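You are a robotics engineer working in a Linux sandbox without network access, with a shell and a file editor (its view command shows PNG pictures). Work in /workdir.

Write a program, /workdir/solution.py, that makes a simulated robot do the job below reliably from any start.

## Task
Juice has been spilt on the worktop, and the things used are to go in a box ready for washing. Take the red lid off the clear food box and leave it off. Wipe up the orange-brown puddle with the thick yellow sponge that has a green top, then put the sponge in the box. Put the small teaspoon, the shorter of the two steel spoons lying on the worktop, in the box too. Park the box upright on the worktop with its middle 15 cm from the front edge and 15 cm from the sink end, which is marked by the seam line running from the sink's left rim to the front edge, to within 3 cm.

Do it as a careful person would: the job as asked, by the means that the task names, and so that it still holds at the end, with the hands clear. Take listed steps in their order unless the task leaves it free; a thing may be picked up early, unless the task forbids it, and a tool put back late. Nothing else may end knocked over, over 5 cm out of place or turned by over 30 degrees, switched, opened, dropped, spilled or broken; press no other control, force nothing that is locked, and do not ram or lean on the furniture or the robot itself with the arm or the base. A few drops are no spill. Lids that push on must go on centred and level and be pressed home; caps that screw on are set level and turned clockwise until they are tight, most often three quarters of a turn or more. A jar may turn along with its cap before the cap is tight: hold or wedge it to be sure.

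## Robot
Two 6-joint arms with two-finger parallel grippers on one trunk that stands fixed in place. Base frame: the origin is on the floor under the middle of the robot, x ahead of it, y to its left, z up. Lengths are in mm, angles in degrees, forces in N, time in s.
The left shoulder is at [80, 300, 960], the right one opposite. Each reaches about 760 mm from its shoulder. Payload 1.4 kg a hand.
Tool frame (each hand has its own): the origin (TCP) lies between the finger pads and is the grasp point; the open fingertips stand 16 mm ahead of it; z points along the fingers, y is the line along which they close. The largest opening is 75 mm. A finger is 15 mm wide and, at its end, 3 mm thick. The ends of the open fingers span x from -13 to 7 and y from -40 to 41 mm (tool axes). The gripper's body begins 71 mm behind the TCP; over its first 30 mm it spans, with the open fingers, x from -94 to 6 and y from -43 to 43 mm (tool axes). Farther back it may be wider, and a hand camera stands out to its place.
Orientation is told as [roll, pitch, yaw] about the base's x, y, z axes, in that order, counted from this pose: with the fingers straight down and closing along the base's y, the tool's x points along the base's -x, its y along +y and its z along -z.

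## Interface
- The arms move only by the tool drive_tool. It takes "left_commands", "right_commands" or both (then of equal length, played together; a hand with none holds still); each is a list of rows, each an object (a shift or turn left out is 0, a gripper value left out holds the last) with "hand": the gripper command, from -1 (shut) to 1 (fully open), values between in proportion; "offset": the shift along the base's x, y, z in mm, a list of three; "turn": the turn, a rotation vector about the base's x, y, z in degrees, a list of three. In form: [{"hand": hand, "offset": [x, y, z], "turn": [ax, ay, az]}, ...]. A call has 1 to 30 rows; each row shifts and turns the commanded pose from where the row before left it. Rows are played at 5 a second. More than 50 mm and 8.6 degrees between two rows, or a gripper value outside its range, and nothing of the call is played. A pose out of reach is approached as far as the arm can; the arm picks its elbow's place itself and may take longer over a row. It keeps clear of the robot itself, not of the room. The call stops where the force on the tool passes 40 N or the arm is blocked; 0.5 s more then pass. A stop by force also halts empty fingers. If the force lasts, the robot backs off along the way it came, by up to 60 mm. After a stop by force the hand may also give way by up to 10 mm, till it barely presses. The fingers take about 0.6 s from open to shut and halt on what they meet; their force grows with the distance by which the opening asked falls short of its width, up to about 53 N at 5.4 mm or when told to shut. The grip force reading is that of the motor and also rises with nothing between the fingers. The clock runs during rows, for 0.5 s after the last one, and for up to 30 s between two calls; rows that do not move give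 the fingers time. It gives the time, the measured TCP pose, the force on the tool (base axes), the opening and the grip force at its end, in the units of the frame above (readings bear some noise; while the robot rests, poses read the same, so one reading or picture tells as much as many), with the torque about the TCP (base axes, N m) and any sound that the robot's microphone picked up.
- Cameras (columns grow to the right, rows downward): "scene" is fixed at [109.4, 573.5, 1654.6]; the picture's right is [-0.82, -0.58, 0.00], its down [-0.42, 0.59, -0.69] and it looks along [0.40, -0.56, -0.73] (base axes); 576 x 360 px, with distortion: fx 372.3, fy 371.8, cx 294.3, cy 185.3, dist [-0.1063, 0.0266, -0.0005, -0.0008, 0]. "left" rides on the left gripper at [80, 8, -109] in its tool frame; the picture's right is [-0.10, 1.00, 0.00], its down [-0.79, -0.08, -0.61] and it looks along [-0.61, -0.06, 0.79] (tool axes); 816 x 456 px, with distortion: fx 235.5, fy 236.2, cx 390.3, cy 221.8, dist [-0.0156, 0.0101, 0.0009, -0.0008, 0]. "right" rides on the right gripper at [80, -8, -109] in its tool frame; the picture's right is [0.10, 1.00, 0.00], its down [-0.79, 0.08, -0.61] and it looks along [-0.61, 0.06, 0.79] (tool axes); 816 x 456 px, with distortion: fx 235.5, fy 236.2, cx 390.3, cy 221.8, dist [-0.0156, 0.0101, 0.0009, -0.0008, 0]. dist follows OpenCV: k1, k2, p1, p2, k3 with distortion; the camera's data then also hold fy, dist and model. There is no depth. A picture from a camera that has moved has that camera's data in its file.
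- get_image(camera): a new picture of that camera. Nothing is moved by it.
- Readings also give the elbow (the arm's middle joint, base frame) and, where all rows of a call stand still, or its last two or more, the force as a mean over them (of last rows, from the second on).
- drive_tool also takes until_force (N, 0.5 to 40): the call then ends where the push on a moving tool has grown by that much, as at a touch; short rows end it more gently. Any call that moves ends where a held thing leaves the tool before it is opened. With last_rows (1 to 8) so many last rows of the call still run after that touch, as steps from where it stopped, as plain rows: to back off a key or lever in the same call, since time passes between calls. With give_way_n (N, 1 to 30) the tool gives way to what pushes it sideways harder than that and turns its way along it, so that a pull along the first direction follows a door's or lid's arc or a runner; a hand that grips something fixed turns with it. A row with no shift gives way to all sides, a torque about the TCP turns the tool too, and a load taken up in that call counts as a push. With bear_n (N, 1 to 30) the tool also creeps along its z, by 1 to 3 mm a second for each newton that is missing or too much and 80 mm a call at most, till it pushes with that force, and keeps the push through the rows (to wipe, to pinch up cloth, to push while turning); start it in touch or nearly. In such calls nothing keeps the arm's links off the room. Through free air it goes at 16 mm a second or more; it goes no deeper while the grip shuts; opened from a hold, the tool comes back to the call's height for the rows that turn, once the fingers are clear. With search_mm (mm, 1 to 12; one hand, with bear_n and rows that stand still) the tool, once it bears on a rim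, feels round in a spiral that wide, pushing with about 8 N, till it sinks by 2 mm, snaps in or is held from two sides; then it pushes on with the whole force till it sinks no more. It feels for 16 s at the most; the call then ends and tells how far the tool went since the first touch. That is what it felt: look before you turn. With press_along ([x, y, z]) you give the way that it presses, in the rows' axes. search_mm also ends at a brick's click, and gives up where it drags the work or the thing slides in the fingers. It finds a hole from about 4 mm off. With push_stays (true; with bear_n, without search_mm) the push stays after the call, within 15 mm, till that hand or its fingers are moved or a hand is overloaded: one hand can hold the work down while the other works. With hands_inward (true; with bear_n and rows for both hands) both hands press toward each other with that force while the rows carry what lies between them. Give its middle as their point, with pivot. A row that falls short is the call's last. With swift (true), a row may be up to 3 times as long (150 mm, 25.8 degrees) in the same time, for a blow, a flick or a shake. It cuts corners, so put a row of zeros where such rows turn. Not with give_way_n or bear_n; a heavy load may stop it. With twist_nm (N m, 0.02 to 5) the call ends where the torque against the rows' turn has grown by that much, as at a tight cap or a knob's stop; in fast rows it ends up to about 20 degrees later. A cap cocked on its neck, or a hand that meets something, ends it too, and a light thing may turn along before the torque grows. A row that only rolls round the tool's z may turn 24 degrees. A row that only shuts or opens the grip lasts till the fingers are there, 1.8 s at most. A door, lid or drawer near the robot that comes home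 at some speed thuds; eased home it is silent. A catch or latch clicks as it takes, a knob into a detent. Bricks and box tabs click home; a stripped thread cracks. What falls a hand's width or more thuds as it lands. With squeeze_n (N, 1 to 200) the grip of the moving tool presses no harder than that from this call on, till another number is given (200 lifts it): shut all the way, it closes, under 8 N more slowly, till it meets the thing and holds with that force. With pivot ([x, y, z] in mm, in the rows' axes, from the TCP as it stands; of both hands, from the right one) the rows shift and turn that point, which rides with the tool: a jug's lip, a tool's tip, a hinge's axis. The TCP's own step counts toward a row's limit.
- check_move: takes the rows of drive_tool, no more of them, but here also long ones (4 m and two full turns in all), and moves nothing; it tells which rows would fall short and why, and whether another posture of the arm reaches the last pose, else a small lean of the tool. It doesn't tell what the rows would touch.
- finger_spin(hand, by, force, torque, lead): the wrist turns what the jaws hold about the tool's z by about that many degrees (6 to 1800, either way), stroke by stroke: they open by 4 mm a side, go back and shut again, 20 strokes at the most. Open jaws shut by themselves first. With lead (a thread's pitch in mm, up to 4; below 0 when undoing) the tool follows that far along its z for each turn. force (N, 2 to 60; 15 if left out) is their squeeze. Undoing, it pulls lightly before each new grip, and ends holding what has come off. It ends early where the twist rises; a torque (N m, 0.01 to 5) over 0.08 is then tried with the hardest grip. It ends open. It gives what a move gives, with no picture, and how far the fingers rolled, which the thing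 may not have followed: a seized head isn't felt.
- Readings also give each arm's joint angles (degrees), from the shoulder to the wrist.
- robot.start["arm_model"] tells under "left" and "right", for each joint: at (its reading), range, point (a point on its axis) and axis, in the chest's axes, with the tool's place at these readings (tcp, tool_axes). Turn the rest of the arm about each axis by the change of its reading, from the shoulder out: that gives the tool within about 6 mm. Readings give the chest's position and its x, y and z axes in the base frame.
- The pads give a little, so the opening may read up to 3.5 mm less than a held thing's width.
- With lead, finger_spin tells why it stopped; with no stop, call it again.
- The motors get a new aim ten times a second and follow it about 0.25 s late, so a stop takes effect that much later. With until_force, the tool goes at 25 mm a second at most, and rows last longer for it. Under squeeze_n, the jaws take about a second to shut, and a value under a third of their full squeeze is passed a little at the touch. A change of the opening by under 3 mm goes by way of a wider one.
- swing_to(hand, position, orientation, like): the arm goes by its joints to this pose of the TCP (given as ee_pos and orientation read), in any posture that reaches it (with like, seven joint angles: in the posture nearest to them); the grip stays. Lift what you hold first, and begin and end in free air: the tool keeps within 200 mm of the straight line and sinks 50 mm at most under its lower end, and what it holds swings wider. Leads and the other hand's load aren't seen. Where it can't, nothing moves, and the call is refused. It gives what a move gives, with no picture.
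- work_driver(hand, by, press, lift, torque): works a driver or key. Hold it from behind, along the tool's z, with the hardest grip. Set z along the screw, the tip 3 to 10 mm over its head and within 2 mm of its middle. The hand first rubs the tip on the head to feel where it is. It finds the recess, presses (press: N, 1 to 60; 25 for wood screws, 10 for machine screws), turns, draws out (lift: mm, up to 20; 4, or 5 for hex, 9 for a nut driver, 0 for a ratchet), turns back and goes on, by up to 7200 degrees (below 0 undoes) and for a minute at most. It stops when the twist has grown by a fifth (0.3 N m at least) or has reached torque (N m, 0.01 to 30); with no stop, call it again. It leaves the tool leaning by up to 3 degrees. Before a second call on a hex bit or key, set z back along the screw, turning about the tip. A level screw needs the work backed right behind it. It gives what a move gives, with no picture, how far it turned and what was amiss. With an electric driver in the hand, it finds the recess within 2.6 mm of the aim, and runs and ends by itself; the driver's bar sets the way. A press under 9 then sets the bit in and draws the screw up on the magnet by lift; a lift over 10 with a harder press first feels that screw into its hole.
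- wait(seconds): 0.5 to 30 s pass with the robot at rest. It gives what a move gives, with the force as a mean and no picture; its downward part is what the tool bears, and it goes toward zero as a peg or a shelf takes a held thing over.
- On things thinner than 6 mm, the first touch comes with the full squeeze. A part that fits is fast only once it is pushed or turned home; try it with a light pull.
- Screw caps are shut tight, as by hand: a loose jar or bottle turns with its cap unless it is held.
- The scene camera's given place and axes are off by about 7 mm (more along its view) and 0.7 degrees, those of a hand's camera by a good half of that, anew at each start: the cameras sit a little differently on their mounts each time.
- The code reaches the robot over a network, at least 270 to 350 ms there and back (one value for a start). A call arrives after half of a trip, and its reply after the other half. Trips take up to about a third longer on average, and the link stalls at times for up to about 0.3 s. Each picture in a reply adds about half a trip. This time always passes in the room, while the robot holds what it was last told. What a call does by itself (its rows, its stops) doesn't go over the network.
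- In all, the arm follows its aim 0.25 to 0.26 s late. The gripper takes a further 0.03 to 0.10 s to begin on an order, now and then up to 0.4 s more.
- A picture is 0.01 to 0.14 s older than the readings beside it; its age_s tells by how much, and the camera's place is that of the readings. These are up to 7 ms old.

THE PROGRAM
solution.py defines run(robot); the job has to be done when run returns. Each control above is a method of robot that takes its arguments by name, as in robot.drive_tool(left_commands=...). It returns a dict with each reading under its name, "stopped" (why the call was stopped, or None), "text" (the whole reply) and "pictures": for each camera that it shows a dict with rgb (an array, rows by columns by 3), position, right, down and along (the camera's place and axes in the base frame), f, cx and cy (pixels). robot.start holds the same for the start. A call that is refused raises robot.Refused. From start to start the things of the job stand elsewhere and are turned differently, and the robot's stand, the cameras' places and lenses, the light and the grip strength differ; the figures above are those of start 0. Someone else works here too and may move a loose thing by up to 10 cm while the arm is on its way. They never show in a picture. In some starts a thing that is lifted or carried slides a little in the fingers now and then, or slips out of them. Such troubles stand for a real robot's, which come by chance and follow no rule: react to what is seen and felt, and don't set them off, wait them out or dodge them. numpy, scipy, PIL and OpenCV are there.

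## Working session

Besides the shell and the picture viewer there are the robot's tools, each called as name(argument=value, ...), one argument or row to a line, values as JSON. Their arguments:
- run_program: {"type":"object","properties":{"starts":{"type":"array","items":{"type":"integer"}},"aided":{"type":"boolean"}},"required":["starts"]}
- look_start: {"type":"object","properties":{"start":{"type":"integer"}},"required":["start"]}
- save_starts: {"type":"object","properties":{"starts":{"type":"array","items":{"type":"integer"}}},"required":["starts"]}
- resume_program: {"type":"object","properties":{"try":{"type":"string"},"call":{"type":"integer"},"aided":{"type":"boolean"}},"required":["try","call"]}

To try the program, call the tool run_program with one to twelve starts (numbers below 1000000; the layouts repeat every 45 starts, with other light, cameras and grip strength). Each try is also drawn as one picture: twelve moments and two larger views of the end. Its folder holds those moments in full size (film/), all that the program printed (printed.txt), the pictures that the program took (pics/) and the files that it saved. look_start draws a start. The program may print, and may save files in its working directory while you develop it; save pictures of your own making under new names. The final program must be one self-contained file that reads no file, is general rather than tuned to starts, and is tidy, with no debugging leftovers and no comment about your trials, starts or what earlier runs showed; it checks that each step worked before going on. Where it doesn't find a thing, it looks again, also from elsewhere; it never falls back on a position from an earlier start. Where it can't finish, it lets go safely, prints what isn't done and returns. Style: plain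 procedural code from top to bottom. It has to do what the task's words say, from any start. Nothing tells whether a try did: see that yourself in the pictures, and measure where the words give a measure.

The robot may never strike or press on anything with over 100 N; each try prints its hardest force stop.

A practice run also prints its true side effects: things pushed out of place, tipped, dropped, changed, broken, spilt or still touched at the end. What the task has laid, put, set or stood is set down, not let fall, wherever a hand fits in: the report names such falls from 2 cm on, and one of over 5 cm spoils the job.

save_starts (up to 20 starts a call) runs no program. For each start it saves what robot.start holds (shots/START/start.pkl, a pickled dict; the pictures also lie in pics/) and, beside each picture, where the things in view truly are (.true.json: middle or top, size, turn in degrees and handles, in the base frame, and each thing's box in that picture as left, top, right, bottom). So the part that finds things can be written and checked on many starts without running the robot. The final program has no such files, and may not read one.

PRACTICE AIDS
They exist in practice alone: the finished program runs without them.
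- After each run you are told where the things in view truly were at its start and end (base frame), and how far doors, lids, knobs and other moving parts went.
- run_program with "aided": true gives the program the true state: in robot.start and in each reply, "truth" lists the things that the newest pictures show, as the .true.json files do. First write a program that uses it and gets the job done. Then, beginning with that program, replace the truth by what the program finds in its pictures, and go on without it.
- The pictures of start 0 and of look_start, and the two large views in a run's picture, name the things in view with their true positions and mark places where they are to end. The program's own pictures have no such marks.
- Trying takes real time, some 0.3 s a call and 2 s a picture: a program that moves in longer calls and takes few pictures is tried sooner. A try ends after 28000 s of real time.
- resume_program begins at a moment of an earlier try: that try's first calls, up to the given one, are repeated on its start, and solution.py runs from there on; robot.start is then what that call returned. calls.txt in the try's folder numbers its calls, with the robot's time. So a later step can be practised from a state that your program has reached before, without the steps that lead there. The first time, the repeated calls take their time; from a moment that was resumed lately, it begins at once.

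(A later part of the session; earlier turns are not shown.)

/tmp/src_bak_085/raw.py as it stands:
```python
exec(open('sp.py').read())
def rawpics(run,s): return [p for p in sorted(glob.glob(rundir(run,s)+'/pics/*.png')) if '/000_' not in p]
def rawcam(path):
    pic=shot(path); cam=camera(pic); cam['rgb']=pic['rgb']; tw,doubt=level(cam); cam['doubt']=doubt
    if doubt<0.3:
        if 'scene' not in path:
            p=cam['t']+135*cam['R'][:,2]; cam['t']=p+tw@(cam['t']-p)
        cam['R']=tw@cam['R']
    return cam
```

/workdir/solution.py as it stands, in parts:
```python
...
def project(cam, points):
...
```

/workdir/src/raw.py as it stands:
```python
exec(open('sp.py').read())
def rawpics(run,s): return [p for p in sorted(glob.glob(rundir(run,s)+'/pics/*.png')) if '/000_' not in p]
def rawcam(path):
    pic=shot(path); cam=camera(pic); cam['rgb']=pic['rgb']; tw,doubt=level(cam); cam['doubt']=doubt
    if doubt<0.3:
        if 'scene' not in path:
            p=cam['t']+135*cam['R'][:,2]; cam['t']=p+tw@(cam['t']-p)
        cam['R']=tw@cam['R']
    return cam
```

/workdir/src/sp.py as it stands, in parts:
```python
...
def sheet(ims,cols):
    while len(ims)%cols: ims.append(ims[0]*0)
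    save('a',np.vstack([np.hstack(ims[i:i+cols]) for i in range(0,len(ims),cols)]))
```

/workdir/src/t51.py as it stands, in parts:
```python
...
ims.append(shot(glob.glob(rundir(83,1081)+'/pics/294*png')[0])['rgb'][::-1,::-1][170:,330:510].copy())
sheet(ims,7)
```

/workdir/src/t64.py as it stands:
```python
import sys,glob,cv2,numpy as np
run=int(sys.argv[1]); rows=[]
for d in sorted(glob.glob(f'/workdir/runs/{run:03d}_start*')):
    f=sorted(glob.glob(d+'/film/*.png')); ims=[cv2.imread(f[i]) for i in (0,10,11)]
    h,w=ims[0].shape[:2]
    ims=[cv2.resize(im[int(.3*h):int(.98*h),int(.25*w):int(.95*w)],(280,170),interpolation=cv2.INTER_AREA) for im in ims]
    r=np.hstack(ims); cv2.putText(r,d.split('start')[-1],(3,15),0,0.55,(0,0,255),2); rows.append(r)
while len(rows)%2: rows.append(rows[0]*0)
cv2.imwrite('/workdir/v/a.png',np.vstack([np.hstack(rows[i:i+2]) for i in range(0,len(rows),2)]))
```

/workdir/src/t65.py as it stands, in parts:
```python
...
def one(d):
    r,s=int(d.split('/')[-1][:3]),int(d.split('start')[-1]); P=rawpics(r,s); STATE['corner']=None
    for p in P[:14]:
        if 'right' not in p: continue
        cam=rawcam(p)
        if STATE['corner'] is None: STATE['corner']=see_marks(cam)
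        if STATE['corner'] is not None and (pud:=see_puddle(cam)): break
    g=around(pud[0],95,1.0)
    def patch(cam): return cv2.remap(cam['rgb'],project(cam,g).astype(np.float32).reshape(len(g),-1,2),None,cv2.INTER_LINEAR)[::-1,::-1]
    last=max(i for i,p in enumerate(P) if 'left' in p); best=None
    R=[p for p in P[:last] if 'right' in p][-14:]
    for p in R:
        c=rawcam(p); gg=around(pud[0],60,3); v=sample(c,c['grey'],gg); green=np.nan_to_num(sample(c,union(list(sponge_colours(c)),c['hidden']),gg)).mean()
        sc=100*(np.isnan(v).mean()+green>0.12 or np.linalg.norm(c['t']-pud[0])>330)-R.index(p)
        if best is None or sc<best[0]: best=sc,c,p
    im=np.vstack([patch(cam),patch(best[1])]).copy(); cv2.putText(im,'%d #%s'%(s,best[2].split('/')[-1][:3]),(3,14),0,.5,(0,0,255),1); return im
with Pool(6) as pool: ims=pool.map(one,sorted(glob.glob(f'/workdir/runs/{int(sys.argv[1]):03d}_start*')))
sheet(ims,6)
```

run_program(
  starts=[3024,3025,3026,3027,3028,3029,3030,3031,3032,3033,3034,3035],
  aided=false,
)

```text
start 3024: the program ran to its end; ended at 400 s after 241 calls; force stops 0; side effects: none; picture: runs/087_start3024/film.png
truly, at the start (base frame, mm): food box middle [520.0, 0.0, 930.0], turned 0.0 degrees; sponge middle [569.0, -199.0, 916.0]; teaspoon middle [615.0, 189.0, 907.0], turned 46.0 degrees; worktop top [660.0, 470.0, 900.0], turned -90.0 degrees; scouring pad middle [430.0, 350.0, 905.0]; mug middle [410.0, 634.0, 954.0], turned -90.0 degrees; lid middle [520.0, 0.0, 959.0], turned 0.0 degrees; plain spoon middle [656.0, 392.0, 905.0], turned -2.0 degrees; top kitchen drawer middle [522.0, 35.0, 777.0], slid to 0.0 (shut 0.0, open 475.0)
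truly, at the end (base frame, mm): food box middle [440.0, -171.0, 930.0], turned 10.0 degrees; sponge middle [437.0, -172.0, 920.0]; teaspoon middle [433.0, -163.0, 945.0], turned 30.0 degrees; worktop top [660.0, 470.0, 900.0], turned -90.0 degrees; lid middle [401.0, 493.0, 913.0], turned -1.0 degrees; scouring pad middle [430.0, 350.0, 905.0]; mug middle [410.0, 634.0, 954.0], turned -90.0 degrees; plain spoon middle [656.0, 392.0, 905.0], turned -2.0 degrees; side plate middle [660.0, 550.0, 910.0], turned -60.0 degrees; slim teaspoon middle [731.0, -424.0, 826.0], turned 1.0 degrees; patterned fork middle [739.0, -461.0, 833.0], turned 47.0 degrees; slim teaspoon middle [732.0, -433.0, 826.0], turned 12.0 degrees
truly, parts that move: top kitchen drawer slides from 0 (shut) to 475 (open) mm: 0 at the start, 0 to 0 on the way, 0 at the end; second kitchen drawer slides from 0 (shut) to 475 (open) mm: 0 at the start, 0 to 0 on the way, 0 at the end; right pan cupboard door turns from 0 (shut) to 108 (open) degrees: 0 at the start, 0 to 0 on the way, 0 at the end

start 3025: the program ran to its end; ended at 425 s after 245 calls; force stops 0; side effects: none; picture: runs/087_start3025/film.png
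truly, at the start (base frame, mm): food box middle [520.0, 100.0, 930.0], turned 0.0 degrees; sponge middle [611.0, -147.0, 916.0]; teaspoon middle [694.0, 227.0, 907.0], turned -19.0 degrees; worktop top [660.0, 570.0, 900.0], turned -90.0 degrees; scouring pad middle [430.0, 450.0, 905.0]; lid middle [520.0, 100.0, 959.0], turned 0.0 degrees; top kitchen drawer middle [522.0, 135.0, 777.0], slid to 0.0 (shut 0.0, open 475.0)
truly, at the end (base frame, mm): food box middle [438.0, -73.0, 930.0], turned 10.0 degrees; sponge middle [430.0, -74.0, 920.0]; teaspoon middle [435.0, -67.0, 942.0], turned 24.0 degrees; worktop top [660.0, 570.0, 900.0], turned -90.0 degrees; scouring pad middle [430.0, 450.0, 905.0]; lid middle [399.0, 584.0, 913.0], turned 4.0 degrees; mug middle [410.0, 734.0, 954.0], turned -90.0 degrees; plain spoon middle [656.0, 492.0, 905.0], turned -2.0 degrees; side plate middle [660.0, 650.0, 910.0], turned -60.0 degrees; bowl middle [741.0, -515.0, 882.0], turned -90.0 degrees; small whisk middle [763.0, -378.0, 845.0], turned 84.0 degrees; patterned fork middle [739.0, -361.0, 833.0], turned 47.0 degrees; bowl middle [741.0, -515.0, 854.0], turned -90.0 degrees; slim teaspoon middle [731.0, -324.0, 826.0], turned 1.0 degrees; slim teaspoon middle [732.0, -333.0, 826.0], turned 12.0 degrees
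truly, parts that move: top kitchen drawer slides from 0 (shut) to 475 (open) mm: 0 at the start, 0 to 0 on the way, 0 at the end; second kitchen drawer slides from 0 (shut) to 475 (open) mm: 0 at the start, 0 to 0 on the way, 0 at the end; spray bottle trigger turns from 0 (shut) to 20 (open) degrees: -0 at the start, -0 to -0 on the way, -0 at the end

start 3026: the program ran to its end; ended at 449 s after 266 calls; force stops 0; side effects: none; picture: runs/087_start3026/film.png
truly, at the start (base frame, mm): food box middle [570.0, 0.0, 930.0], turned 0.0 degrees; sponge middle [645.0, -168.0, 916.0]; teaspoon middle [678.0, 170.0, 907.0], turned -165.0 degrees; worktop top [710.0, 470.0, 900.0], turned -90.0 degrees; scouring pad middle [480.0, 350.0, 905.0]; top kitchen drawer middle [572.0, 35.0, 777.0], slid to 0.0 (shut 0.0, open 475.0); lid middle [570.0, 0.0, 959.0], turned 0.0 degrees; second kitchen drawer middle [572.0, 35.0, 634.0], slid to 0.0 (shut 0.0, open 475.0); mug middle [460.0, 634.0, 954.0], turned -90.0 degrees
truly, at the end (base frame, mm): food box middle [488.0, -169.0, 930.0], turned 11.0 degrees; sponge middle [492.0, -168.0, 920.0]; teaspoon middle [488.0, -169.0, 942.0], turned -170.0 degrees; lid middle [459.0, 488.0, 913.0], turned -1.0 degrees; scouring pad middle [480.0, 350.0, 905.0]; mug middle [460.0, 634.0, 954.0], turned -90.0 degrees; side plate middle [710.0, 550.0, 910.0], turned -60.0 degrees; plain spoon middle [706.0, 392.0, 905.0], turned -2.0 degrees
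truly, parts that move: top kitchen drawer slides from 0 (shut) to 475 (open) mm: 0 at the start, 0 to 0 on the way, 0 at the end; second kitchen drawer slides from 0 (shut) to 475 (open) mm: 0 at the start, 0 to 0 on the way, 0 at the end; third kitchen drawer slides from 0 (shut) to 475 (open) mm: 0 at the start, 0 to 0 on the way, 0 at the end

start 3027: the program ran to its end; ended at 448 s after 266 calls; force stops 0; side effects: none; picture: runs/087_start3027/film.png
truly, at the start (base frame, mm): food box middle [520.0, 0.0, 930.0], turned 0.0 degrees; sponge middle [648.0, -183.0, 916.0]; teaspoon middle [685.0, 124.0, 907.0], turned -12.0 degrees; worktop top [660.0, 470.0, 900.0], turned -90.0 degrees; scouring pad middle [430.0, 350.0, 905.0]; mug middle [410.0, 634.0, 954.0], turned -90.0 degrees; lid middle [520.0, 0.0, 959.0], turned 0.0 degrees; plain spoon middle [656.0, 392.0, 905.0], turned -2.0 degrees; top kitchen drawer middle [522.0, 35.0, 777.0], slid to 0.0 (shut 0.0, open 475.0)
truly, at the end (base frame, mm): food box middle [436.0, -175.0, 930.0], turned 10.0 degrees; sponge middle [441.0, -175.0, 920.0]; teaspoon middle [435.0, -179.0, 941.0], turned 9.0 degrees; worktop top [660.0, 470.0, 900.0], turned -90.0 degrees; lid middle [436.0, 492.0, 913.0], turned -3.0 degrees; scouring pad middle [428.0, 345.0, 905.0]; mug middle [410.0, 634.0, 954.0], turned -90.0 degrees; plain spoon middle [656.0, 392.0, 905.0], turned -2.0 degrees; side plate middle [660.0, 550.0, 910.0], turned -60.0 degrees; slim teaspoon middle [731.0, -424.0, 826.0], turned 1.0 degrees; patterned fork middle [739.0, -461.0, 833.0], turned 47.0 degrees; slim teaspoon middle [732.0, -433.0, 826.0], turned 12.0 degrees; small whisk middle [763.0, -478.0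, 845.0], turned 84.0 degrees
truly, parts that move: top kitchen drawer slides from 0 (shut) to 475 (open) mm: 0 at the start, 0 to 0 on the way, 0 at the end; second kitchen drawer slides from 0 (shut) to 475 (open) mm: 0 at the start, 0 to 0 on the way, 0 at the end; spray bottle trigger turns from 0 (shut) to 20 (open) degrees: -0 at the start, -0 to -0 on the way, -0 at the end

start 3028: the program ran to its end; ended at 468 s after 286 calls; force stops 0; side effects: none; picture: runs/087_start3028/film.png
truly, at the start (base frame, mm): food box middle [520.0, 0.0, 930.0], turned 0.0 degrees; sponge middle [683.0, -222.0, 916.0]; teaspoon middle [628.0, 240.0, 907.0], turned 178.0 degrees; worktop top [660.0, 470.0, 900.0], turned -90.0 degrees; scouring pad middle [430.0, 350.0, 905.0]; mug middle [410.0, 634.0, 954.0], turned -90.0 degrees; lid middle [520.0, 0.0, 959.0], turned 0.0 degrees; plain spoon middle [656.0, 392.0, 905.0], turned -2.0 degrees; top kitchen drawer middle [522.0, 35.0, 777.0], slid to 0.0 (shut 0.0, open 475.0)
truly, at the end (base frame, mm): food box middle [436.0, -171.0, 930.0], turned 10.0 degrees; sponge middle [437.0, -172.0, 920.0]; teaspoon middle [435.0, -173.0, 942.0], turned -171.0 degrees; worktop top [660.0, 470.0, 900.0], turned -90.0 degrees; lid middle [405.0, 489.0, 913.0], turned -1.0 degrees; scouring pad middle [430.0, 350.0, 905.0]; mug middle [410.0, 634.0, 954.0], turned -90.0 degrees; side plate middle [660.0, 550.0, 910.0], turned -60.0 degrees; plain spoon middle [656.0, 392.0, 905.0], turned -2.0 degrees; slim teaspoon middle [731.0, -424.0, 826.0], turned 1.0 degrees; patterned fork middle [739.0, -461.0, 833.0], turned 47.0 degrees; slim teaspoon middle [732.0, -433.0, 826.0], turned 12.0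 degrees; small whisk middle [763.0, -478.0, 845.0], turned 84.0 degrees
truly, parts that move: top kitchen drawer slides from 0 (shut) to 475 (open) mm: 0 at the start, 0 to 0 on the way, 0 at the end; second kitchen drawer slides from 0 (shut) to 475 (open) mm: 0 at the start, 0 to 0 on the way, 0 at the end; third kitchen drawer slides from 0 (shut) to 475 (open) mm: 0 at the start, 0 to 0 on the way, 0 at the end

start 3029: the program ran to its end; ended at 470 s after 304 calls; force stops 0; side effects: none; picture: runs/087_start3029/film.png
truly, at the start (base frame, mm): food box middle [520.0, 0.0, 930.0], turned 0.0 degrees; sponge middle [709.0, -247.0, 916.0]; teaspoon middle [523.0, 135.0, 907.0], turned -163.0 degrees; worktop top [660.0, 470.0, 900.0], turned -90.0 degrees; scouring pad middle [430.0, 350.0, 905.0]; mug middle [410.0, 634.0, 954.0], turned -90.0 degrees; lid middle [520.0, 0.0, 959.0], turned 0.0 degrees; plain spoon middle [656.0, 392.0, 905.0], turned -2.0 degrees; top kitchen drawer middle [522.0, 35.0, 777.0], slid to 0.0 (shut 0.0, open 475.0)
truly, at the end (base frame, mm): food box middle [439.0, -171.0, 930.0], turned 10.0 degrees; sponge middle [440.0, -171.0, 920.0]; teaspoon middle [439.0, -176.0, 942.0], turned -167.0 degrees; worktop top [660.0, 470.0, 900.0], turned -90.0 degrees; lid middle [375.0, 482.0, 913.0], turned 3.0 degrees; scouring pad middle [430.0, 350.0, 905.0]; mug middle [410.0, 634.0, 954.0], turned -90.0 degrees; side plate middle [660.0, 550.0, 910.0], turned -60.0 degrees; plain spoon middle [656.0, 392.0, 905.0], turned -2.0 degrees; slim teaspoon middle [731.0, -424.0, 826.0], turned 1.0 degrees; patterned fork middle [739.0, -461.0, 833.0], turned 47.0 degrees; slim teaspoon middle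 [732.0, -433.0, 826.0], turned 12.0 degrees
truly, parts that move: top kitchen drawer slides from 0 (shut) to 475 (open) mm: 0 at the start, 0 to 0 on the way, 0 at the end; second kitchen drawer slides from 0 (shut) to 475 (open) mm: 0 at the start, 0 to 0 on the way, 0 at the end; third kitchen drawer slides from 0 (shut) to 475 (open) mm: 0 at the start, 0 to 0 on the way, 0 at the end

start 3030: the program ran to its end; ended at 567 s after 347 calls; force stops 1, the hardest at 40 N; side effects: none; picture: runs/087_start3030/film.png
truly, at the start (base frame, mm): food box middle [520.0, 50.0, 930.0], turned 0.0 degrees; sponge middle [622.0, -83.0, 916.0]; teaspoon middle [684.0, 160.0, 907.0], turned 0.0 degrees; worktop top [660.0, 520.0, 900.0], turned -90.0 degrees; scouring pad middle [430.0, 400.0, 905.0]; lid middle [520.0, 50.0, 959.0], turned 0.0 degrees; top kitchen drawer middle [522.0, 85.0, 777.0], slid to 0.0 (shut 0.0, open 475.0); mug middle [410.0, 684.0, 954.0], turned -90.0 degrees; plain spoon middle [656.0, 442.0, 905.0], turned -2.0 degrees
truly, at the end (base frame, mm): food box middle [438.0, -121.0, 930.0], turned 11.0 degrees; sponge middle [433.0, -123.0, 920.0]; teaspoon middle [438.0, -122.0, 942.0], turned 12.0 degrees; worktop top [660.0, 520.0, 900.0], turned -90.0 degrees; scouring pad middle [418.0, 390.0, 905.0]; lid middle [449.0, 553.0, 913.0], turned -6.0 degrees; mug middle [410.0, 684.0, 954.0], turned -90.0 degrees; plain spoon middle [656.0, 442.0, 905.0], turned -2.0 degrees; side plate middle [660.0, 600.0, 910.0], turned -60.0 degrees; patterned fork middle [739.0, -411.0, 833.0], turned 47.0 degrees; slim teaspoon middle [731.0, -374.0, 826.0], turned 1.0 degrees; small whisk middle [763.0, -428.0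, 845.0], turned 84.0 degrees; slim teaspoon middle [732.0, -383.0, 826.0], turned 12.0 degrees; bowl middle [741.0, -565.0, 882.0], turned -90.0 degrees
truly, parts that move: top kitchen drawer slides from 0 (shut) to 475 (open) mm: 0 at the start, 0 to 0 on the way, 0 at the end; second kitchen drawer slides from 0 (shut) to 475 (open) mm: 0 at the start, 0 to 0 on the way, 0 at the end; right pan cupboard door turns from 0 (shut) to 108 (open) degrees: 0 at the start, 0 to 0 on the way, 0 at the end; spray bottle trigger turns from 0 (shut) to 20 (open) degrees: -0 at the start, -0 to -0 on the way, -0 at the end

start 3031: the program ran to its end; ended at 415 s after 245 calls; force stops 0; side effects: none; picture: runs/087_start3031/film.png
truly, at the start (base frame, mm): food box middle [570.0, 0.0, 930.0], turned 0.0 degrees; sponge middle [662.0, -125.0, 916.0]; teaspoon middle [585.0, 224.0, 907.0], turned -147.0 degrees; worktop top [710.0, 470.0, 900.0], turned -90.0 degrees; scouring pad middle [480.0, 350.0, 905.0]; top kitchen drawer middle [572.0, 35.0, 777.0], slid to 0.0 (shut 0.0, open 475.0); lid middle [570.0, 0.0, 959.0], turned 0.0 degrees; second kitchen drawer middle [572.0, 35.0, 634.0], slid to 0.0 (shut 0.0, open 475.0)
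truly, at the end (base frame, mm): food box middle [489.0, -166.0, 930.0], turned 11.0 degrees; sponge middle [487.0, -167.0, 920.0]; teaspoon middle [483.0, -157.0, 942.0], turned -160.0 degrees; lid middle [455.0, 507.0, 913.0], turned -5.0 degrees; scouring pad middle [480.0, 350.0, 905.0]; plain spoon middle [706.0, 392.0, 905.0], turned -2.0 degrees
truly, parts that move: top kitchen drawer slides from 0 (shut) to 475 (open) mm: 0 at the start, 0 to 0 on the way, 0 at the end; second kitchen drawer slides from 0 (shut) to 475 (open) mm: 0 at the start, 0 to 0 on the way, 0 at the end

start 3032: the program ran to its end; ended at 471 s after 288 calls; force stops 0; side effects: none; picture: runs/087_start3032/film.png
truly, at the start (base frame, mm): food box middle [620.0, 0.0, 930.0], turned 0.0 degrees; sponge middle [699.0, -251.0, 916.0]; teaspoon middle [652.0, 223.0, 907.0], turned 146.0 degrees; worktop top [760.0, 470.0, 900.0], turned -90.0 degrees; scouring pad middle [530.0, 350.0, 905.0]; mug middle [510.0, 634.0, 954.0], turned -90.0 degrees; top kitchen drawer middle [622.0, 35.0, 777.0], slid to 0.0 (shut 0.0, open 475.0); lid middle [620.0, 0.0, 959.0], turned 0.0 degrees
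truly, at the end (base frame, mm): food box middle [539.0, -167.0, 930.0], turned 10.0 degrees; sponge middle [536.0, -167.0, 920.0]; teaspoon middle [535.0, -158.0, 942.0], turned -161.0 degrees; worktop top [760.0, 470.0, 900.0], turned -90.0 degrees; lid middle [489.0, 488.0, 913.0], turned -3.0 degrees; scouring pad middle [530.0, 350.0, 905.0]; mug middle [510.0, 634.0, 954.0], turned -90.0 degrees; side plate middle [760.0, 550.0, 910.0], turned -60.0 degrees; plain spoon middle [756.0, 392.0, 905.0], turned -2.0 degrees
truly, parts that move: top kitchen drawer slides from 0 (shut) to 475 (open) mm: 0 at the start, 0 to 0 on the way, 0 at the end; second kitchen drawer slides from 0 (shut) to 475 (open) mm: 0 at the start, 0 to 0 on the way, 0 at the end

start 3033: the program ran to its end; ended at 466 s after 282 calls; force stops 0; side effects: none; picture: runs/087_start3033/film.png
truly, at the start (base frame, mm): food box middle [570.0, 0.0, 930.0], turned 0.0 degrees; sponge middle [704.0, -137.0, 916.0]; teaspoon middle [559.0, 208.0, 907.0], turned -68.0 degrees; worktop top [710.0, 470.0, 900.0], turned -90.0 degrees; scouring pad middle [480.0, 350.0, 905.0]; lid middle [570.0, 0.0, 959.0], turned 0.0 degrees; mug middle [460.0, 634.0, 954.0], turned -90.0 degrees; top kitchen drawer middle [572.0, 35.0, 777.0], slid to 0.0 (shut 0.0, open 475.0); plain spoon middle [706.0, 392.0, 905.0], turned -2.0 degrees
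truly, at the end (base frame, mm): food box middle [489.0, -172.0, 930.0], turned 10.0 degrees; sponge middle [491.0, -171.0, 920.0]; teaspoon middle [488.0, -172.0, 942.0], turned 11.0 degrees; worktop top [710.0, 470.0, 900.0], turned -90.0 degrees; scouring pad middle [480.0, 350.0, 905.0]; side plate middle [710.0, 550.0, 910.0], turned -60.0 degrees; plain spoon middle [706.0, 392.0, 905.0], turned -2.0 degrees
truly, parts that move: top kitchen drawer slides from 0 (shut) to 475 (open) mm: 0 at the start, 0 to 0 on the way, 0 at the end; second kitchen drawer slides from 0 (shut) to 475 (open) mm: 0 at the start, 0 to 0 on the way, 0 at the end; third kitchen drawer slides from 0 (shut) to 475 (open) mm: 0 at the start, 0 to 0 on the way, 0 at the end; spray bottle trigger turns from 0 (shut) to 20 (open) degrees: -0 at the start, -0 to -0 on the way, -0 at the end

start 3034: the program ran to its end; ended at 419 s after 248 calls; force stops 0; side effects: none; picture: runs/087_start3034/film.png
truly, at the start (base frame, mm): food box middle [570.0, 50.0, 930.0], turned 0.0 degrees; sponge middle [627.0, -121.0, 916.0]; teaspoon middle [569.0, 285.0, 907.0], turned -155.0 degrees; worktop top [710.0, 520.0, 900.0], turned -90.0 degrees; scouring pad middle [480.0, 400.0, 905.0]; top kitchen drawer middle [572.0, 85.0, 777.0], slid to 0.0 (shut 0.0, open 475.0); lid middle [570.0, 50.0, 959.0], turned 0.0 degrees; second kitchen drawer middle [572.0, 85.0, 634.0], slid to 0.0 (shut 0.0, open 475.0)
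truly, at the end (base frame, mm): food box middle [487.0, -121.0, 930.0], turned 11.0 degrees; sponge middle [492.0, -120.0, 920.0]; teaspoon middle [486.0, -119.0, 942.0], turned -169.0 degrees; worktop top [710.0, 520.0, 900.0], turned -90.0 degrees; scouring pad middle [469.0, 391.0, 905.0]; lid middle [480.0, 544.0, 913.0], turned -6.0 degrees; mug middle [460.0, 684.0, 954.0], turned -90.0 degrees; plain spoon middle [706.0, 442.0, 905.0], turned -2.0 degrees; side plate middle [710.0, 600.0, 910.0], turned -60.0 degrees
truly, parts that move: top kitchen drawer slides from 0 (shut) to 475 (open) mm: 0 at the start, 0 to 0 on the way, 0 at the end; second kitchen drawer slides from 0 (shut) to 475 (open) mm: 0 at the start, 0 to 0 on the way, 0 at the end; right pan cupboard door turns from 0 (shut) to 108 (open) degrees: 0 at the start, 0 to 0 on the way, 0 at the end

start 3035: the program ran to its end; ended at 464 s after 274 calls; force stops 0; side effects: none; picture: runs/087_start3035/film.png
truly, at the start (base frame, mm): food box middle [620.0, 50.0, 930.0], turned 0.0 degrees; sponge middle [822.0, -195.0, 916.0]; teaspoon middle [579.0, 302.0, 907.0], turned 3.0 degrees; worktop top [760.0, 520.0, 900.0], turned -90.0 degrees; scouring pad middle [530.0, 400.0, 905.0]; top kitchen drawer middle [622.0, 85.0, 777.0], slid to 0.0 (shut 0.0, open 475.0); lid middle [620.0, 50.0, 959.0], turned 0.0 degrees
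truly, at the end (base frame, mm): food box middle [540.0, -122.0, 930.0], turned 10.0 degrees; sponge middle [540.0, -122.0, 920.0]; teaspoon middle [541.0, -125.0, 941.0], turned 9.0 degrees; worktop top [760.0, 520.0, 900.0], turned -90.0 degrees; scouring pad middle [504.0, 380.0, 905.0]; lid middle [539.0, 557.0, 913.0], turned -4.0 degrees; mug middle [510.0, 684.0, 954.0], turned -90.0 degrees; plain spoon middle [756.0, 442.0, 905.0], turned -2.0 degrees
truly, parts that move: top kitchen drawer slides from 0 (shut) to 475 (open) mm: 0 at the start, 0 to 0 on the way, 0 at the end; second kitchen drawer slides from 0 (shut) to 475 (open) mm: 0 at the start, 0 to 0 on the way, 0 at the end; right pan cupboard door turns from 0 (shut) to 108 (open) degrees: 0 at the start, 0 to 0 on the way, 0 at the end
```

```bash
cd /workdir/src; sed -i 's/gg=around(pud\[0\],60,3)/gg=around(pud[0],45,3)/; s/green>0.12/green>0.05/' t65.py; python3 t65.py 87
```

```text
(no output)
```

View /workdir/v/a.png

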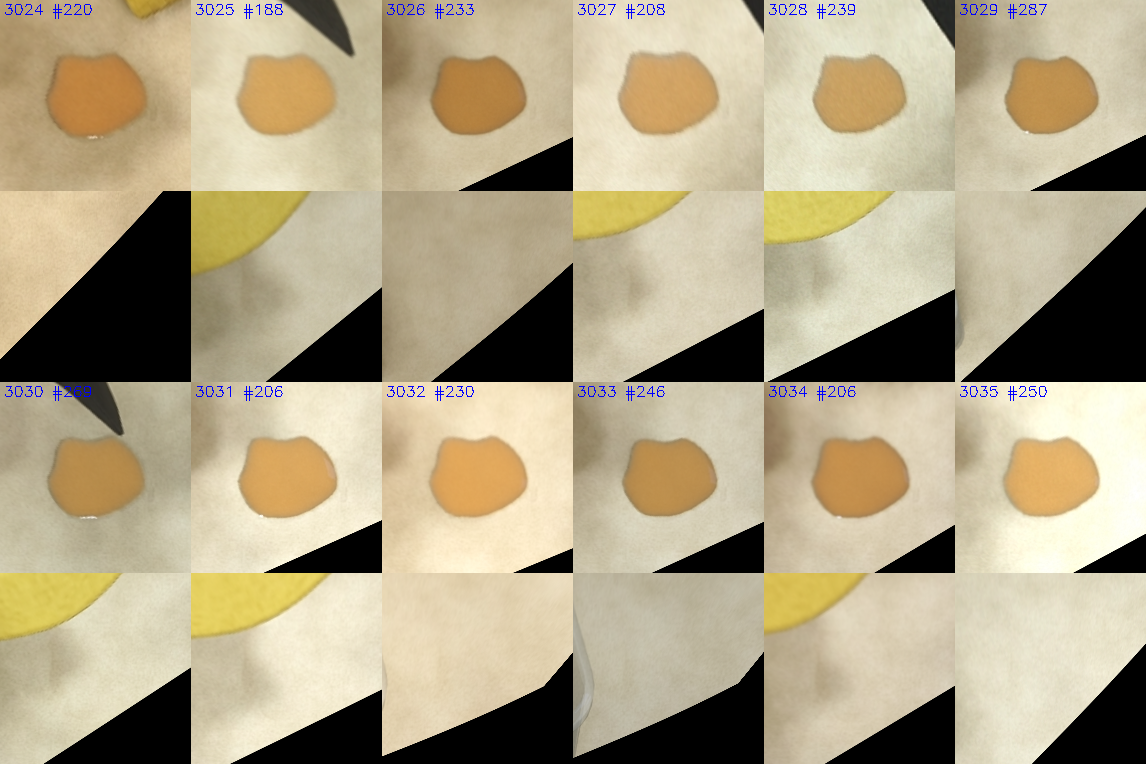

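run_program(
  starts=[3036,3037,3038,3039,3040,3041,3042,3043,3044],
  aided=false,
)

```text
start 3036: the program ran to its end; ended at 411 s after 256 calls; force stops 0; side effects: none; picture: runs/088_start3036/film.png
truly, at the start (base frame, mm): food box middle [570.0, 0.0, 930.0], turned 0.0 degrees; sponge middle [613.0, -165.0, 916.0]; teaspoon middle [645.0, 173.0, 907.0], turned 126.0 degrees; worktop top [710.0, 470.0, 900.0], turned -90.0 degrees; scouring pad middle [480.0, 350.0, 905.0]; lid middle [570.0, 0.0, 959.0], turned 0.0 degrees; mug middle [460.0, 634.0, 954.0], turned -90.0 degrees; top kitchen drawer middle [572.0, 35.0, 777.0], slid to 0.0 (shut 0.0, open 475.0); plain spoon middle [706.0, 392.0, 905.0], turned -2.0 degrees
truly, at the end (base frame, mm): food box middle [488.0, -170.0, 930.0], turned 10.0 degrees; sponge middle [494.0, -170.0, 920.0]; teaspoon middle [489.0, -171.0, 942.0], turned -171.0 degrees; worktop top [710.0, 470.0, 900.0], turned -90.0 degrees; lid middle [444.0, 469.0, 913.0], turned -3.0 degrees; scouring pad middle [480.0, 350.0, 905.0]; mug middle [460.0, 634.0, 954.0], turned -90.0 degrees; side plate middle [710.0, 550.0, 910.0], turned -60.0 degrees; plain spoon middle [706.0, 392.0, 905.0], turned -2.0 degrees
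truly, parts that move: top kitchen drawer slides from 0 (shut) to 475 (open) mm: 0 at the start, 0 to 0 on the way, 0 at the end; second kitchen drawer slides from 0 (shut) to 475 (open) mm: 0 at the start, 0 to 0 on the way, 0 at the end; third kitchen drawer slides from 0 (shut) to 475 (open) mm: 0 at the start, 0 to 0 on the way, 0 at the end

start 3037: the program ran to its end; ended at 450 s after 258 calls; force stops 0; side effects: none; picture: runs/088_start3037/film.png
truly, at the start (base frame, mm): food box middle [570.0, 0.0, 930.0], turned 0.0 degrees; sponge middle [632.0, -237.0, 916.0]; teaspoon middle [534.0, 207.0, 907.0], turned 70.0 degrees; worktop top [710.0, 470.0, 900.0], turned -90.0 degrees; scouring pad middle [480.0, 350.0, 905.0]; top kitchen drawer middle [572.0, 35.0, 777.0], slid to 0.0 (shut 0.0, open 475.0); lid middle [570.0, 0.0, 959.0], turned 0.0 degrees; second kitchen drawer middle [572.0, 35.0, 634.0], slid to 0.0 (shut 0.0, open 475.0); mug middle [460.0, 634.0, 954.0], turned -90.0 degrees
truly, at the end (base frame, mm): food box middle [489.0, -167.0, 930.0], turned 11.0 degrees; sponge middle [487.0, -170.0, 920.0]; teaspoon middle [483.0, -161.0, 942.0], turned 28.0 degrees; worktop top [710.0, 470.0, 900.0], turned -90.0 degrees; lid middle [450.0, 493.0, 913.0], turned -7.0 degrees; scouring pad middle [480.0, 350.0, 905.0]; mug middle [460.0, 634.0, 954.0], turned -90.0 degrees; side plate middle [710.0, 550.0, 910.0], turned -60.0 degrees; plain spoon middle [706.0, 392.0, 905.0], turned -2.0 degrees
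truly, parts that move: top kitchen drawer slides from 0 (shut) to 475 (open) mm: 0 at the start, 0 to 0 on the way, 0 at the end; second kitchen drawer slides from 0 (shut) to 475 (open) mm: 0 at the start, 0 to 0 on the way, 0 at the end

start 3038: the program ran to its end; ended at 459 s after 280 calls; force stops 0; side effects: none; picture: runs/088_start3038/film.png
truly, at the start (base frame, mm): food box middle [570.0, 50.0, 930.0], turned 0.0 degrees; sponge middle [665.0, -208.0, 917.0]; teaspoon middle [705.0, 274.0, 907.0], turned 50.0 degrees; worktop top [710.0, 520.0, 900.0], turned -90.0 degrees; scouring pad middle [480.0, 400.0, 905.0]; top kitchen drawer middle [572.0, 85.0, 777.0], slid to 0.0 (shut 0.0, open 475.0); lid middle [570.0, 50.0, 959.0], turned 0.0 degrees; second kitchen drawer middle [572.0, 85.0, 634.0], slid to 0.0 (shut 0.0, open 475.0)
truly, at the end (base frame, mm): food box middle [490.0, -119.0, 930.0], turned 10.0 degrees; sponge middle [482.0, -121.0, 920.0]; teaspoon middle [491.0, -121.0, 942.0], turned 10.0 degrees; worktop top [710.0, 520.0, 900.0], turned -90.0 degrees; scouring pad middle [480.0, 400.0, 905.0]; lid middle [435.0, 553.0, 913.0], turned -2.0 degrees; mug middle [460.0, 684.0, 954.0], turned -90.0 degrees; plain spoon middle [706.0, 442.0, 905.0], turned -2.0 degrees; side plate middle [710.0, 600.0, 910.0], turned -60.0 degrees
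truly, parts that move: top kitchen drawer slides from 0 (shut) to 475 (open) mm: 0 at the start, 0 to 0 on the way, 0 at the end; second kitchen drawer slides from 0 (shut) to 475 (open) mm: 0 at the start, 0 to 0 on the way, 0 at the end; right pan cupboard door turns from 0 (shut) to 108 (open) degrees: 0 at the start, 0 to 0 on the way, 0 at the end

start 3039: the program ran to its end; ended at 535 s after 311 calls; force stops 0; side effects: none; picture: runs/088_start3039/film.png
truly, at the start (base frame, mm): food box middle [620.0, 50.0, 930.0], turned 0.0 degrees; sponge middle [706.0, -76.0, 916.0]; teaspoon middle [683.0, 273.0, 907.0], turned -115.0 degrees; worktop top [760.0, 520.0, 900.0], turned -90.0 degrees; scouring pad middle [530.0, 400.0, 905.0]; top kitchen drawer middle [622.0, 85.0, 777.0], slid to 0.0 (shut 0.0, open 475.0); lid middle [620.0, 50.0, 959.0], turned 0.0 degrees; mug middle [510.0, 684.0, 954.0], turned -90.0 degrees
truly, at the end (base frame, mm): food box middle [540.0, -122.0, 930.0], turned 10.0 degrees; sponge middle [540.0, -123.0, 920.0]; teaspoon middle [534.0, -117.0, 942.0], turned -153.0 degrees; worktop top [760.0, 520.0, 900.0], turned -90.0 degrees; scouring pad middle [530.0, 400.0, 905.0]; lid middle [503.0, 554.0, 913.0], turned -5.0 degrees; mug middle [510.0, 684.0, 954.0], turned -90.0 degrees; plain spoon middle [756.0, 442.0, 905.0], turned -2.0 degrees
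truly, parts that move: top kitchen drawer slides from 0 (shut) to 475 (open) mm: 0 at the start, 0 to 0 on the way, 0 at the end; second kitchen drawer slides from 0 (shut) to 475 (open) mm: 0 at the start, 0 to 0 on the way, 0 at the end

start 3040: the program ran to its end; ended at 468 s after 281 calls; force stops 0; side effects: none; picture: runs/088_start3040/film.png
truly, at the start (base frame, mm): food box middle [570.0, 0.0, 930.0], turned 0.0 degrees; sponge middle [640.0, -119.0, 916.0]; teaspoon middle [693.0, 136.0, 907.0], turned -46.0 degrees; worktop top [710.0, 470.0, 900.0], turned -90.0 degrees; scouring pad middle [480.0, 350.0, 905.0]; top kitchen drawer middle [572.0, 35.0, 777.0], slid to 0.0 (shut 0.0, open 475.0); lid middle [570.0, 0.0, 959.0], turned 0.0 degrees; second kitchen drawer middle [572.0, 35.0, 634.0], slid to 0.0 (shut 0.0, open 475.0); mug middle [460.0, 634.0, 954.0], turned -90.0 degrees
truly, at the end (base frame, mm): food box middle [488.0, -172.0, 930.0], turned 10.0 degrees; sponge middle [491.0, -173.0, 920.0]; teaspoon middle [486.0, -169.0, 941.0], turned 12.0 degrees; worktop top [710.0, 470.0, 900.0], turned -90.0 degrees; lid middle [456.0, 490.0, 913.0], turned -4.0 degrees; scouring pad middle [480.0, 350.0, 905.0]; side plate middle [710.0, 550.0, 910.0], turned -60.0 degrees; plain spoon middle [706.0, 392.0, 905.0], turned -2.0 degrees
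truly, parts that move: top kitchen drawer slides from 0 (shut) to 475 (open) mm: 0 at the start, 0 to 0 on the way, 0 at the end; second kitchen drawer slides from 0 (shut) to 475 (open) mm: 0 at the start, 0 to 0 on the way, 0 at the end; right pan cupboard door turns from 0 (shut) to 108 (open) degrees: 0 at the start, 0 to 0 on the way, 0 at the end; third kitchen drawer slides from 0 (shut) to 475 (open) mm: 0 at the start, 0 to 0 on the way, 0 at the end; spray bottle trigger turns from 0 (shut) to 20 (open) degrees: -0 at the start, -0 to -0 on the way, -0 at the end

start 3041: the program ran to its end; ended at 473 s after 283 calls; force stops 0; side effects: none; picture: runs/088_start3041/film.png
truly, at the start (base frame, mm): food box middle [520.0, 100.0, 930.0], turned 0.0 degrees; sponge middle [683.0, -145.0, 916.0]; teaspoon middle [618.0, 339.0, 907.0], turned -79.0 degrees; worktop top [660.0, 570.0, 900.0], turned -90.0 degrees; scouring pad middle [430.0, 450.0, 905.0]; bowl middle [741.0, -515.0, 882.0], turned -90.0 degrees; bowl middle [741.0, -515.0, 854.0], turned -90.0 degrees; bowl middle [741.0, -515.0, 826.0], turned -90.0 degrees; patterned fork middle [739.0, -361.0, 833.0], turned 47.0 degrees; slim teaspoon middle [732.0, -333.0, 826.0], turned 12.0 degrees; slim teaspoon middle [731.0, -324.0, 826.0], turned 1.0 degrees; small whisk middle [763.0, -378.0, 845.0], turned 84.0 degrees; small fork middle [766.0, -373.0, 830.0], turned 138.0 degrees; patterned spoon middle [749.0, -360.0, 833.0], turned 60.0 degrees; small fork middle [775.0, -372.0, 832.0], turned 155.0 degrees; long spoon middle [807.0, -346.0, 870.0], turned -158.0 degrees
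truly, at the end (base frame, mm): food box middle [442.0, -69.0, 930.0], turned 10.0 degrees; sponge middle [440.0, -68.0, 920.0]; teaspoon middle [443.0, -76.0, 942.0], turned 5.0 degrees; worktop top [660.0, 570.0, 900.0], turned -90.0 degrees; scouring pad middle [430.0, 450.0, 905.0]; lid middle [398.0, 592.0, 913.0], turned -2.0 degrees; plain spoon middle [656.0, 492.0, 905.0], turned -2.0 degrees; mug middle [410.0, 734.0, 954.0], turned -90.0 degrees; side plate middle [660.0, 650.0, 910.0], turned -60.0 degrees; bowl middle [741.0, -515.0, 882.0], turned -90.0 degrees; small whisk middle [763.0, -378.0, 845.0], turned 84.0 degrees; patterned fork middle [739.0, -361.0, 833.0], turned 47.0 degrees; slim teaspoon middle [731.0, -324.0, 826.0], turned 1.0 degrees; bowl middle [741.0, -515.0, 854.0], turned -90.0 degrees; top kitchen drawer middle [522.0, 135.0, 777.0], slid to 0.0 (shut 0.0, open 475.0); slim teaspoon middle [732.0, -333.0, 826.0], turned 12.0 degrees
truly, parts that move: top kitchen drawer slides from 0 (shut) to 475 (open) mm: 0 at the start, 0 to 0 on the way, 0 at the end; second kitchen drawer slides from 0 (shut) to 475 (open) mm: 0 at the start, 0 to 0 on the way, 0 at the end; right pan cupboard door turns from 0 (shut) to 108 (open) degrees: 0 at the start, 0 to 0 on the way, 0 at the end

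start 3042: the program ran to its end; ended at 410 s after 258 calls; force stops 0; side effects: none; picture: runs/088_start3042/film.png
truly, at the start (base frame, mm): food box middle [570.0, 0.0, 930.0], turned 0.0 degrees; sponge middle [683.0, -173.0, 916.0]; teaspoon middle [582.0, 183.0, 907.0], turned -59.0 degrees; worktop top [710.0, 470.0, 900.0], turned -90.0 degrees; scouring pad middle [480.0, 350.0, 905.0]; top kitchen drawer middle [572.0, 35.0, 777.0], slid to 0.0 (shut 0.0, open 475.0); lid middle [570.0, 0.0, 959.0], turned 0.0 degrees; second kitchen drawer middle [572.0, 35.0, 634.0], slid to 0.0 (shut 0.0, open 475.0); mug middle [460.0, 634.0, 954.0], turned -90.0 degrees
truly, at the end (base frame, mm): food box middle [488.0, -171.0, 930.0], turned 10.0 degrees; sponge middle [486.0, -173.0, 920.0]; teaspoon middle [482.0, -165.0, 942.0], turned 26.0 degrees; worktop top [710.0, 470.0, 900.0], turned -90.0 degrees; lid middle [468.0, 498.0, 913.0], turned -4.0 degrees; scouring pad middle [480.0, 350.0, 905.0]; mug middle [460.0, 634.0, 954.0], turned -90.0 degrees; side plate middle [710.0, 550.0, 910.0], turned -60.0 degrees; plain spoon middle [706.0, 392.0, 905.0], turned -2.0 degrees
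truly, parts that move: top kitchen drawer slides from 0 (shut) to 475 (open) mm: 0 at the start, 0 to 0 on the way, 0 at the end; second kitchen drawer slides from 0 (shut) to 475 (open) mm: 0 at the start, 0 to 0 on the way, 0 at the end

start 3043: the program ran to its end; ended at 430 s after 246 calls; force stops 0; side effects: none; picture: runs/088_start3043/film.png
truly, at the start (base frame, mm): food box middle [620.0, 100.0, 930.0], turned 0.0 degrees; sponge middle [674.0, -132.0, 916.0]; teaspoon middle [610.0, 191.0, 907.0], turned -164.0 degrees; worktop top [760.0, 570.0, 900.0], turned -90.0 degrees; scouring pad middle [530.0, 450.0, 905.0]; top kitchen drawer middle [622.0, 135.0, 777.0], slid to 0.0 (shut 0.0, open 475.0); lid middle [620.0, 100.0, 959.0], turned 0.0 degrees; second kitchen drawer middle [622.0, 135.0, 634.0], slid to 0.0 (shut 0.0, open 475.0)
truly, at the end (base frame, mm): food box middle [536.0, -72.0, 930.0], turned 10.0 degrees; sponge middle [541.0, -70.0, 920.0]; teaspoon middle [539.0, -74.0, 942.0], turned -150.0 degrees; worktop top [760.0, 570.0, 900.0], turned -90.0 degrees; scouring pad middle [505.0, 430.0, 905.0]; lid middle [534.0, 607.0, 913.0], turned -3.0 degrees; mug middle [510.0, 734.0, 954.0], turned -90.0 degrees; plain spoon middle [756.0, 492.0, 905.0], turned -2.0 degrees
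truly, parts that move: top kitchen drawer slides from 0 (shut) to 475 (open) mm: 0 at the start, 0 to 0 on the way, 0 at the end; second kitchen drawer slides from 0 (shut) to 475 (open) mm: 0 at the start, 0 to 0 on the way, 0 at the end; right pan cupboard door turns from 0 (shut) to 108 (open) degrees: 0 at the start, 0 to 0 on the way, 0 at the end; third kitchen drawer slides from 0 (shut) to 475 (open) mm: 0 at the start, 0 to 0 on the way, 0 at the end

start 3044: the program ran to its end; ended at 402 s after 241 calls; force stops 0; side effects: none; picture: runs/088_start3044/film.png
truly, at the start (base frame, mm): food box middle [570.0, 50.0, 930.0], turned 0.0 degrees; sponge middle [680.0, -150.0, 916.0]; teaspoon middle [508.0, 267.0, 907.0], turned 29.0 degrees; worktop top [710.0, 520.0, 900.0], turned -90.0 degrees; scouring pad middle [480.0, 400.0, 905.0]; top kitchen drawer middle [572.0, 85.0, 777.0], slid to 0.0 (shut 0.0, open 475.0); lid middle [570.0, 50.0, 959.0], turned 0.0 degrees; second kitchen drawer middle [572.0, 85.0, 634.0], slid to 0.0 (shut 0.0, open 475.0)
truly, at the end (base frame, mm): food box middle [486.0, -119.0, 930.0], turned 10.0 degrees; sponge middle [489.0, -120.0, 920.0]; teaspoon middle [484.0, -117.0, 942.0], turned 7.0 degrees; worktop top [710.0, 520.0, 900.0], turned -90.0 degrees; scouring pad middle [480.0, 400.0, 905.0]; lid middle [450.0, 553.0, 913.0], turned -3.0 degrees; mug middle [460.0, 684.0, 954.0], turned -90.0 degrees; plain spoon middle [706.0, 442.0, 905.0], turned -2.0 degrees; side plate middle [710.0, 600.0, 910.0], turned -60.0 degrees
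truly, parts that move: top kitchen drawer slides from 0 (shut) to 475 (open) mm: 0 at the start, 0 to 0 on the way, 0 at the end; second kitchen drawer slides from 0 (shut) to 475 (open) mm: 0 at the start, 0 to 0 on the way, 0 at the end
```

```bash
cd /workdir/src; python3 - <<'E'
s=open('t65.py').read()
s=s.replace("[-14:]","[-18:]").replace("sc=100*(np.isnan(v).mean()+green>0.05 or np.linalg.norm(c['t']-pud[0])>330)-R.index(p)","px=project(c,gg); out=((px<0)|(px>[815,455])).any(1).mean(); sc=100*(out>0 or np.isnan(v).mean()+green>0.05 or np.linalg.norm(c['t']-pud[0])>330)-R.index(p)")
s=s.replace("sorted(glob.glob(f'/workdir/runs/{int(sys.argv[1]):03d}_start*'))","sorted(glob.glob('/workdir/runs/088_start*'))+[glob.glob(f'/workdir/runs/08[5-7]_start{n}')[0] for n in (3020,3021,3022,3024,3029)]").replace("sheet(ims,6)","sheet(ims,7)")
open('t67.py','w').write(s)
E
python3 t67.py; cp ../v/a.png ../v/b.png; python3 t64.py 88; cd ../runs; cat 08[5-8]_*/printed.txt; head -5 088_start3036/calls.txt | cut -c1-200; cat 08[5-8]_*/calls.txt | grep -oiE "thud[a-z ]*|left the tool|force[a-z ]*|heard[a-z: ]*" | sort | uniq -c | sort -rn | head; cmp ../solution.py 088_start3044/solution.py && cmp ../solution.py 085_start3000/solution.py && echo same file
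```

```text
Stopped: the sponge could not be picked up
Not done: wipe up the puddle; put the sponge in the box; put the teaspoon in the box; park the box
1 1.6 s drive_tool
2 3.4 s drive_tool
3 5.1 s drive_tool
4 5.4 s get_image
5 7.1 s drive_tool
same file
```

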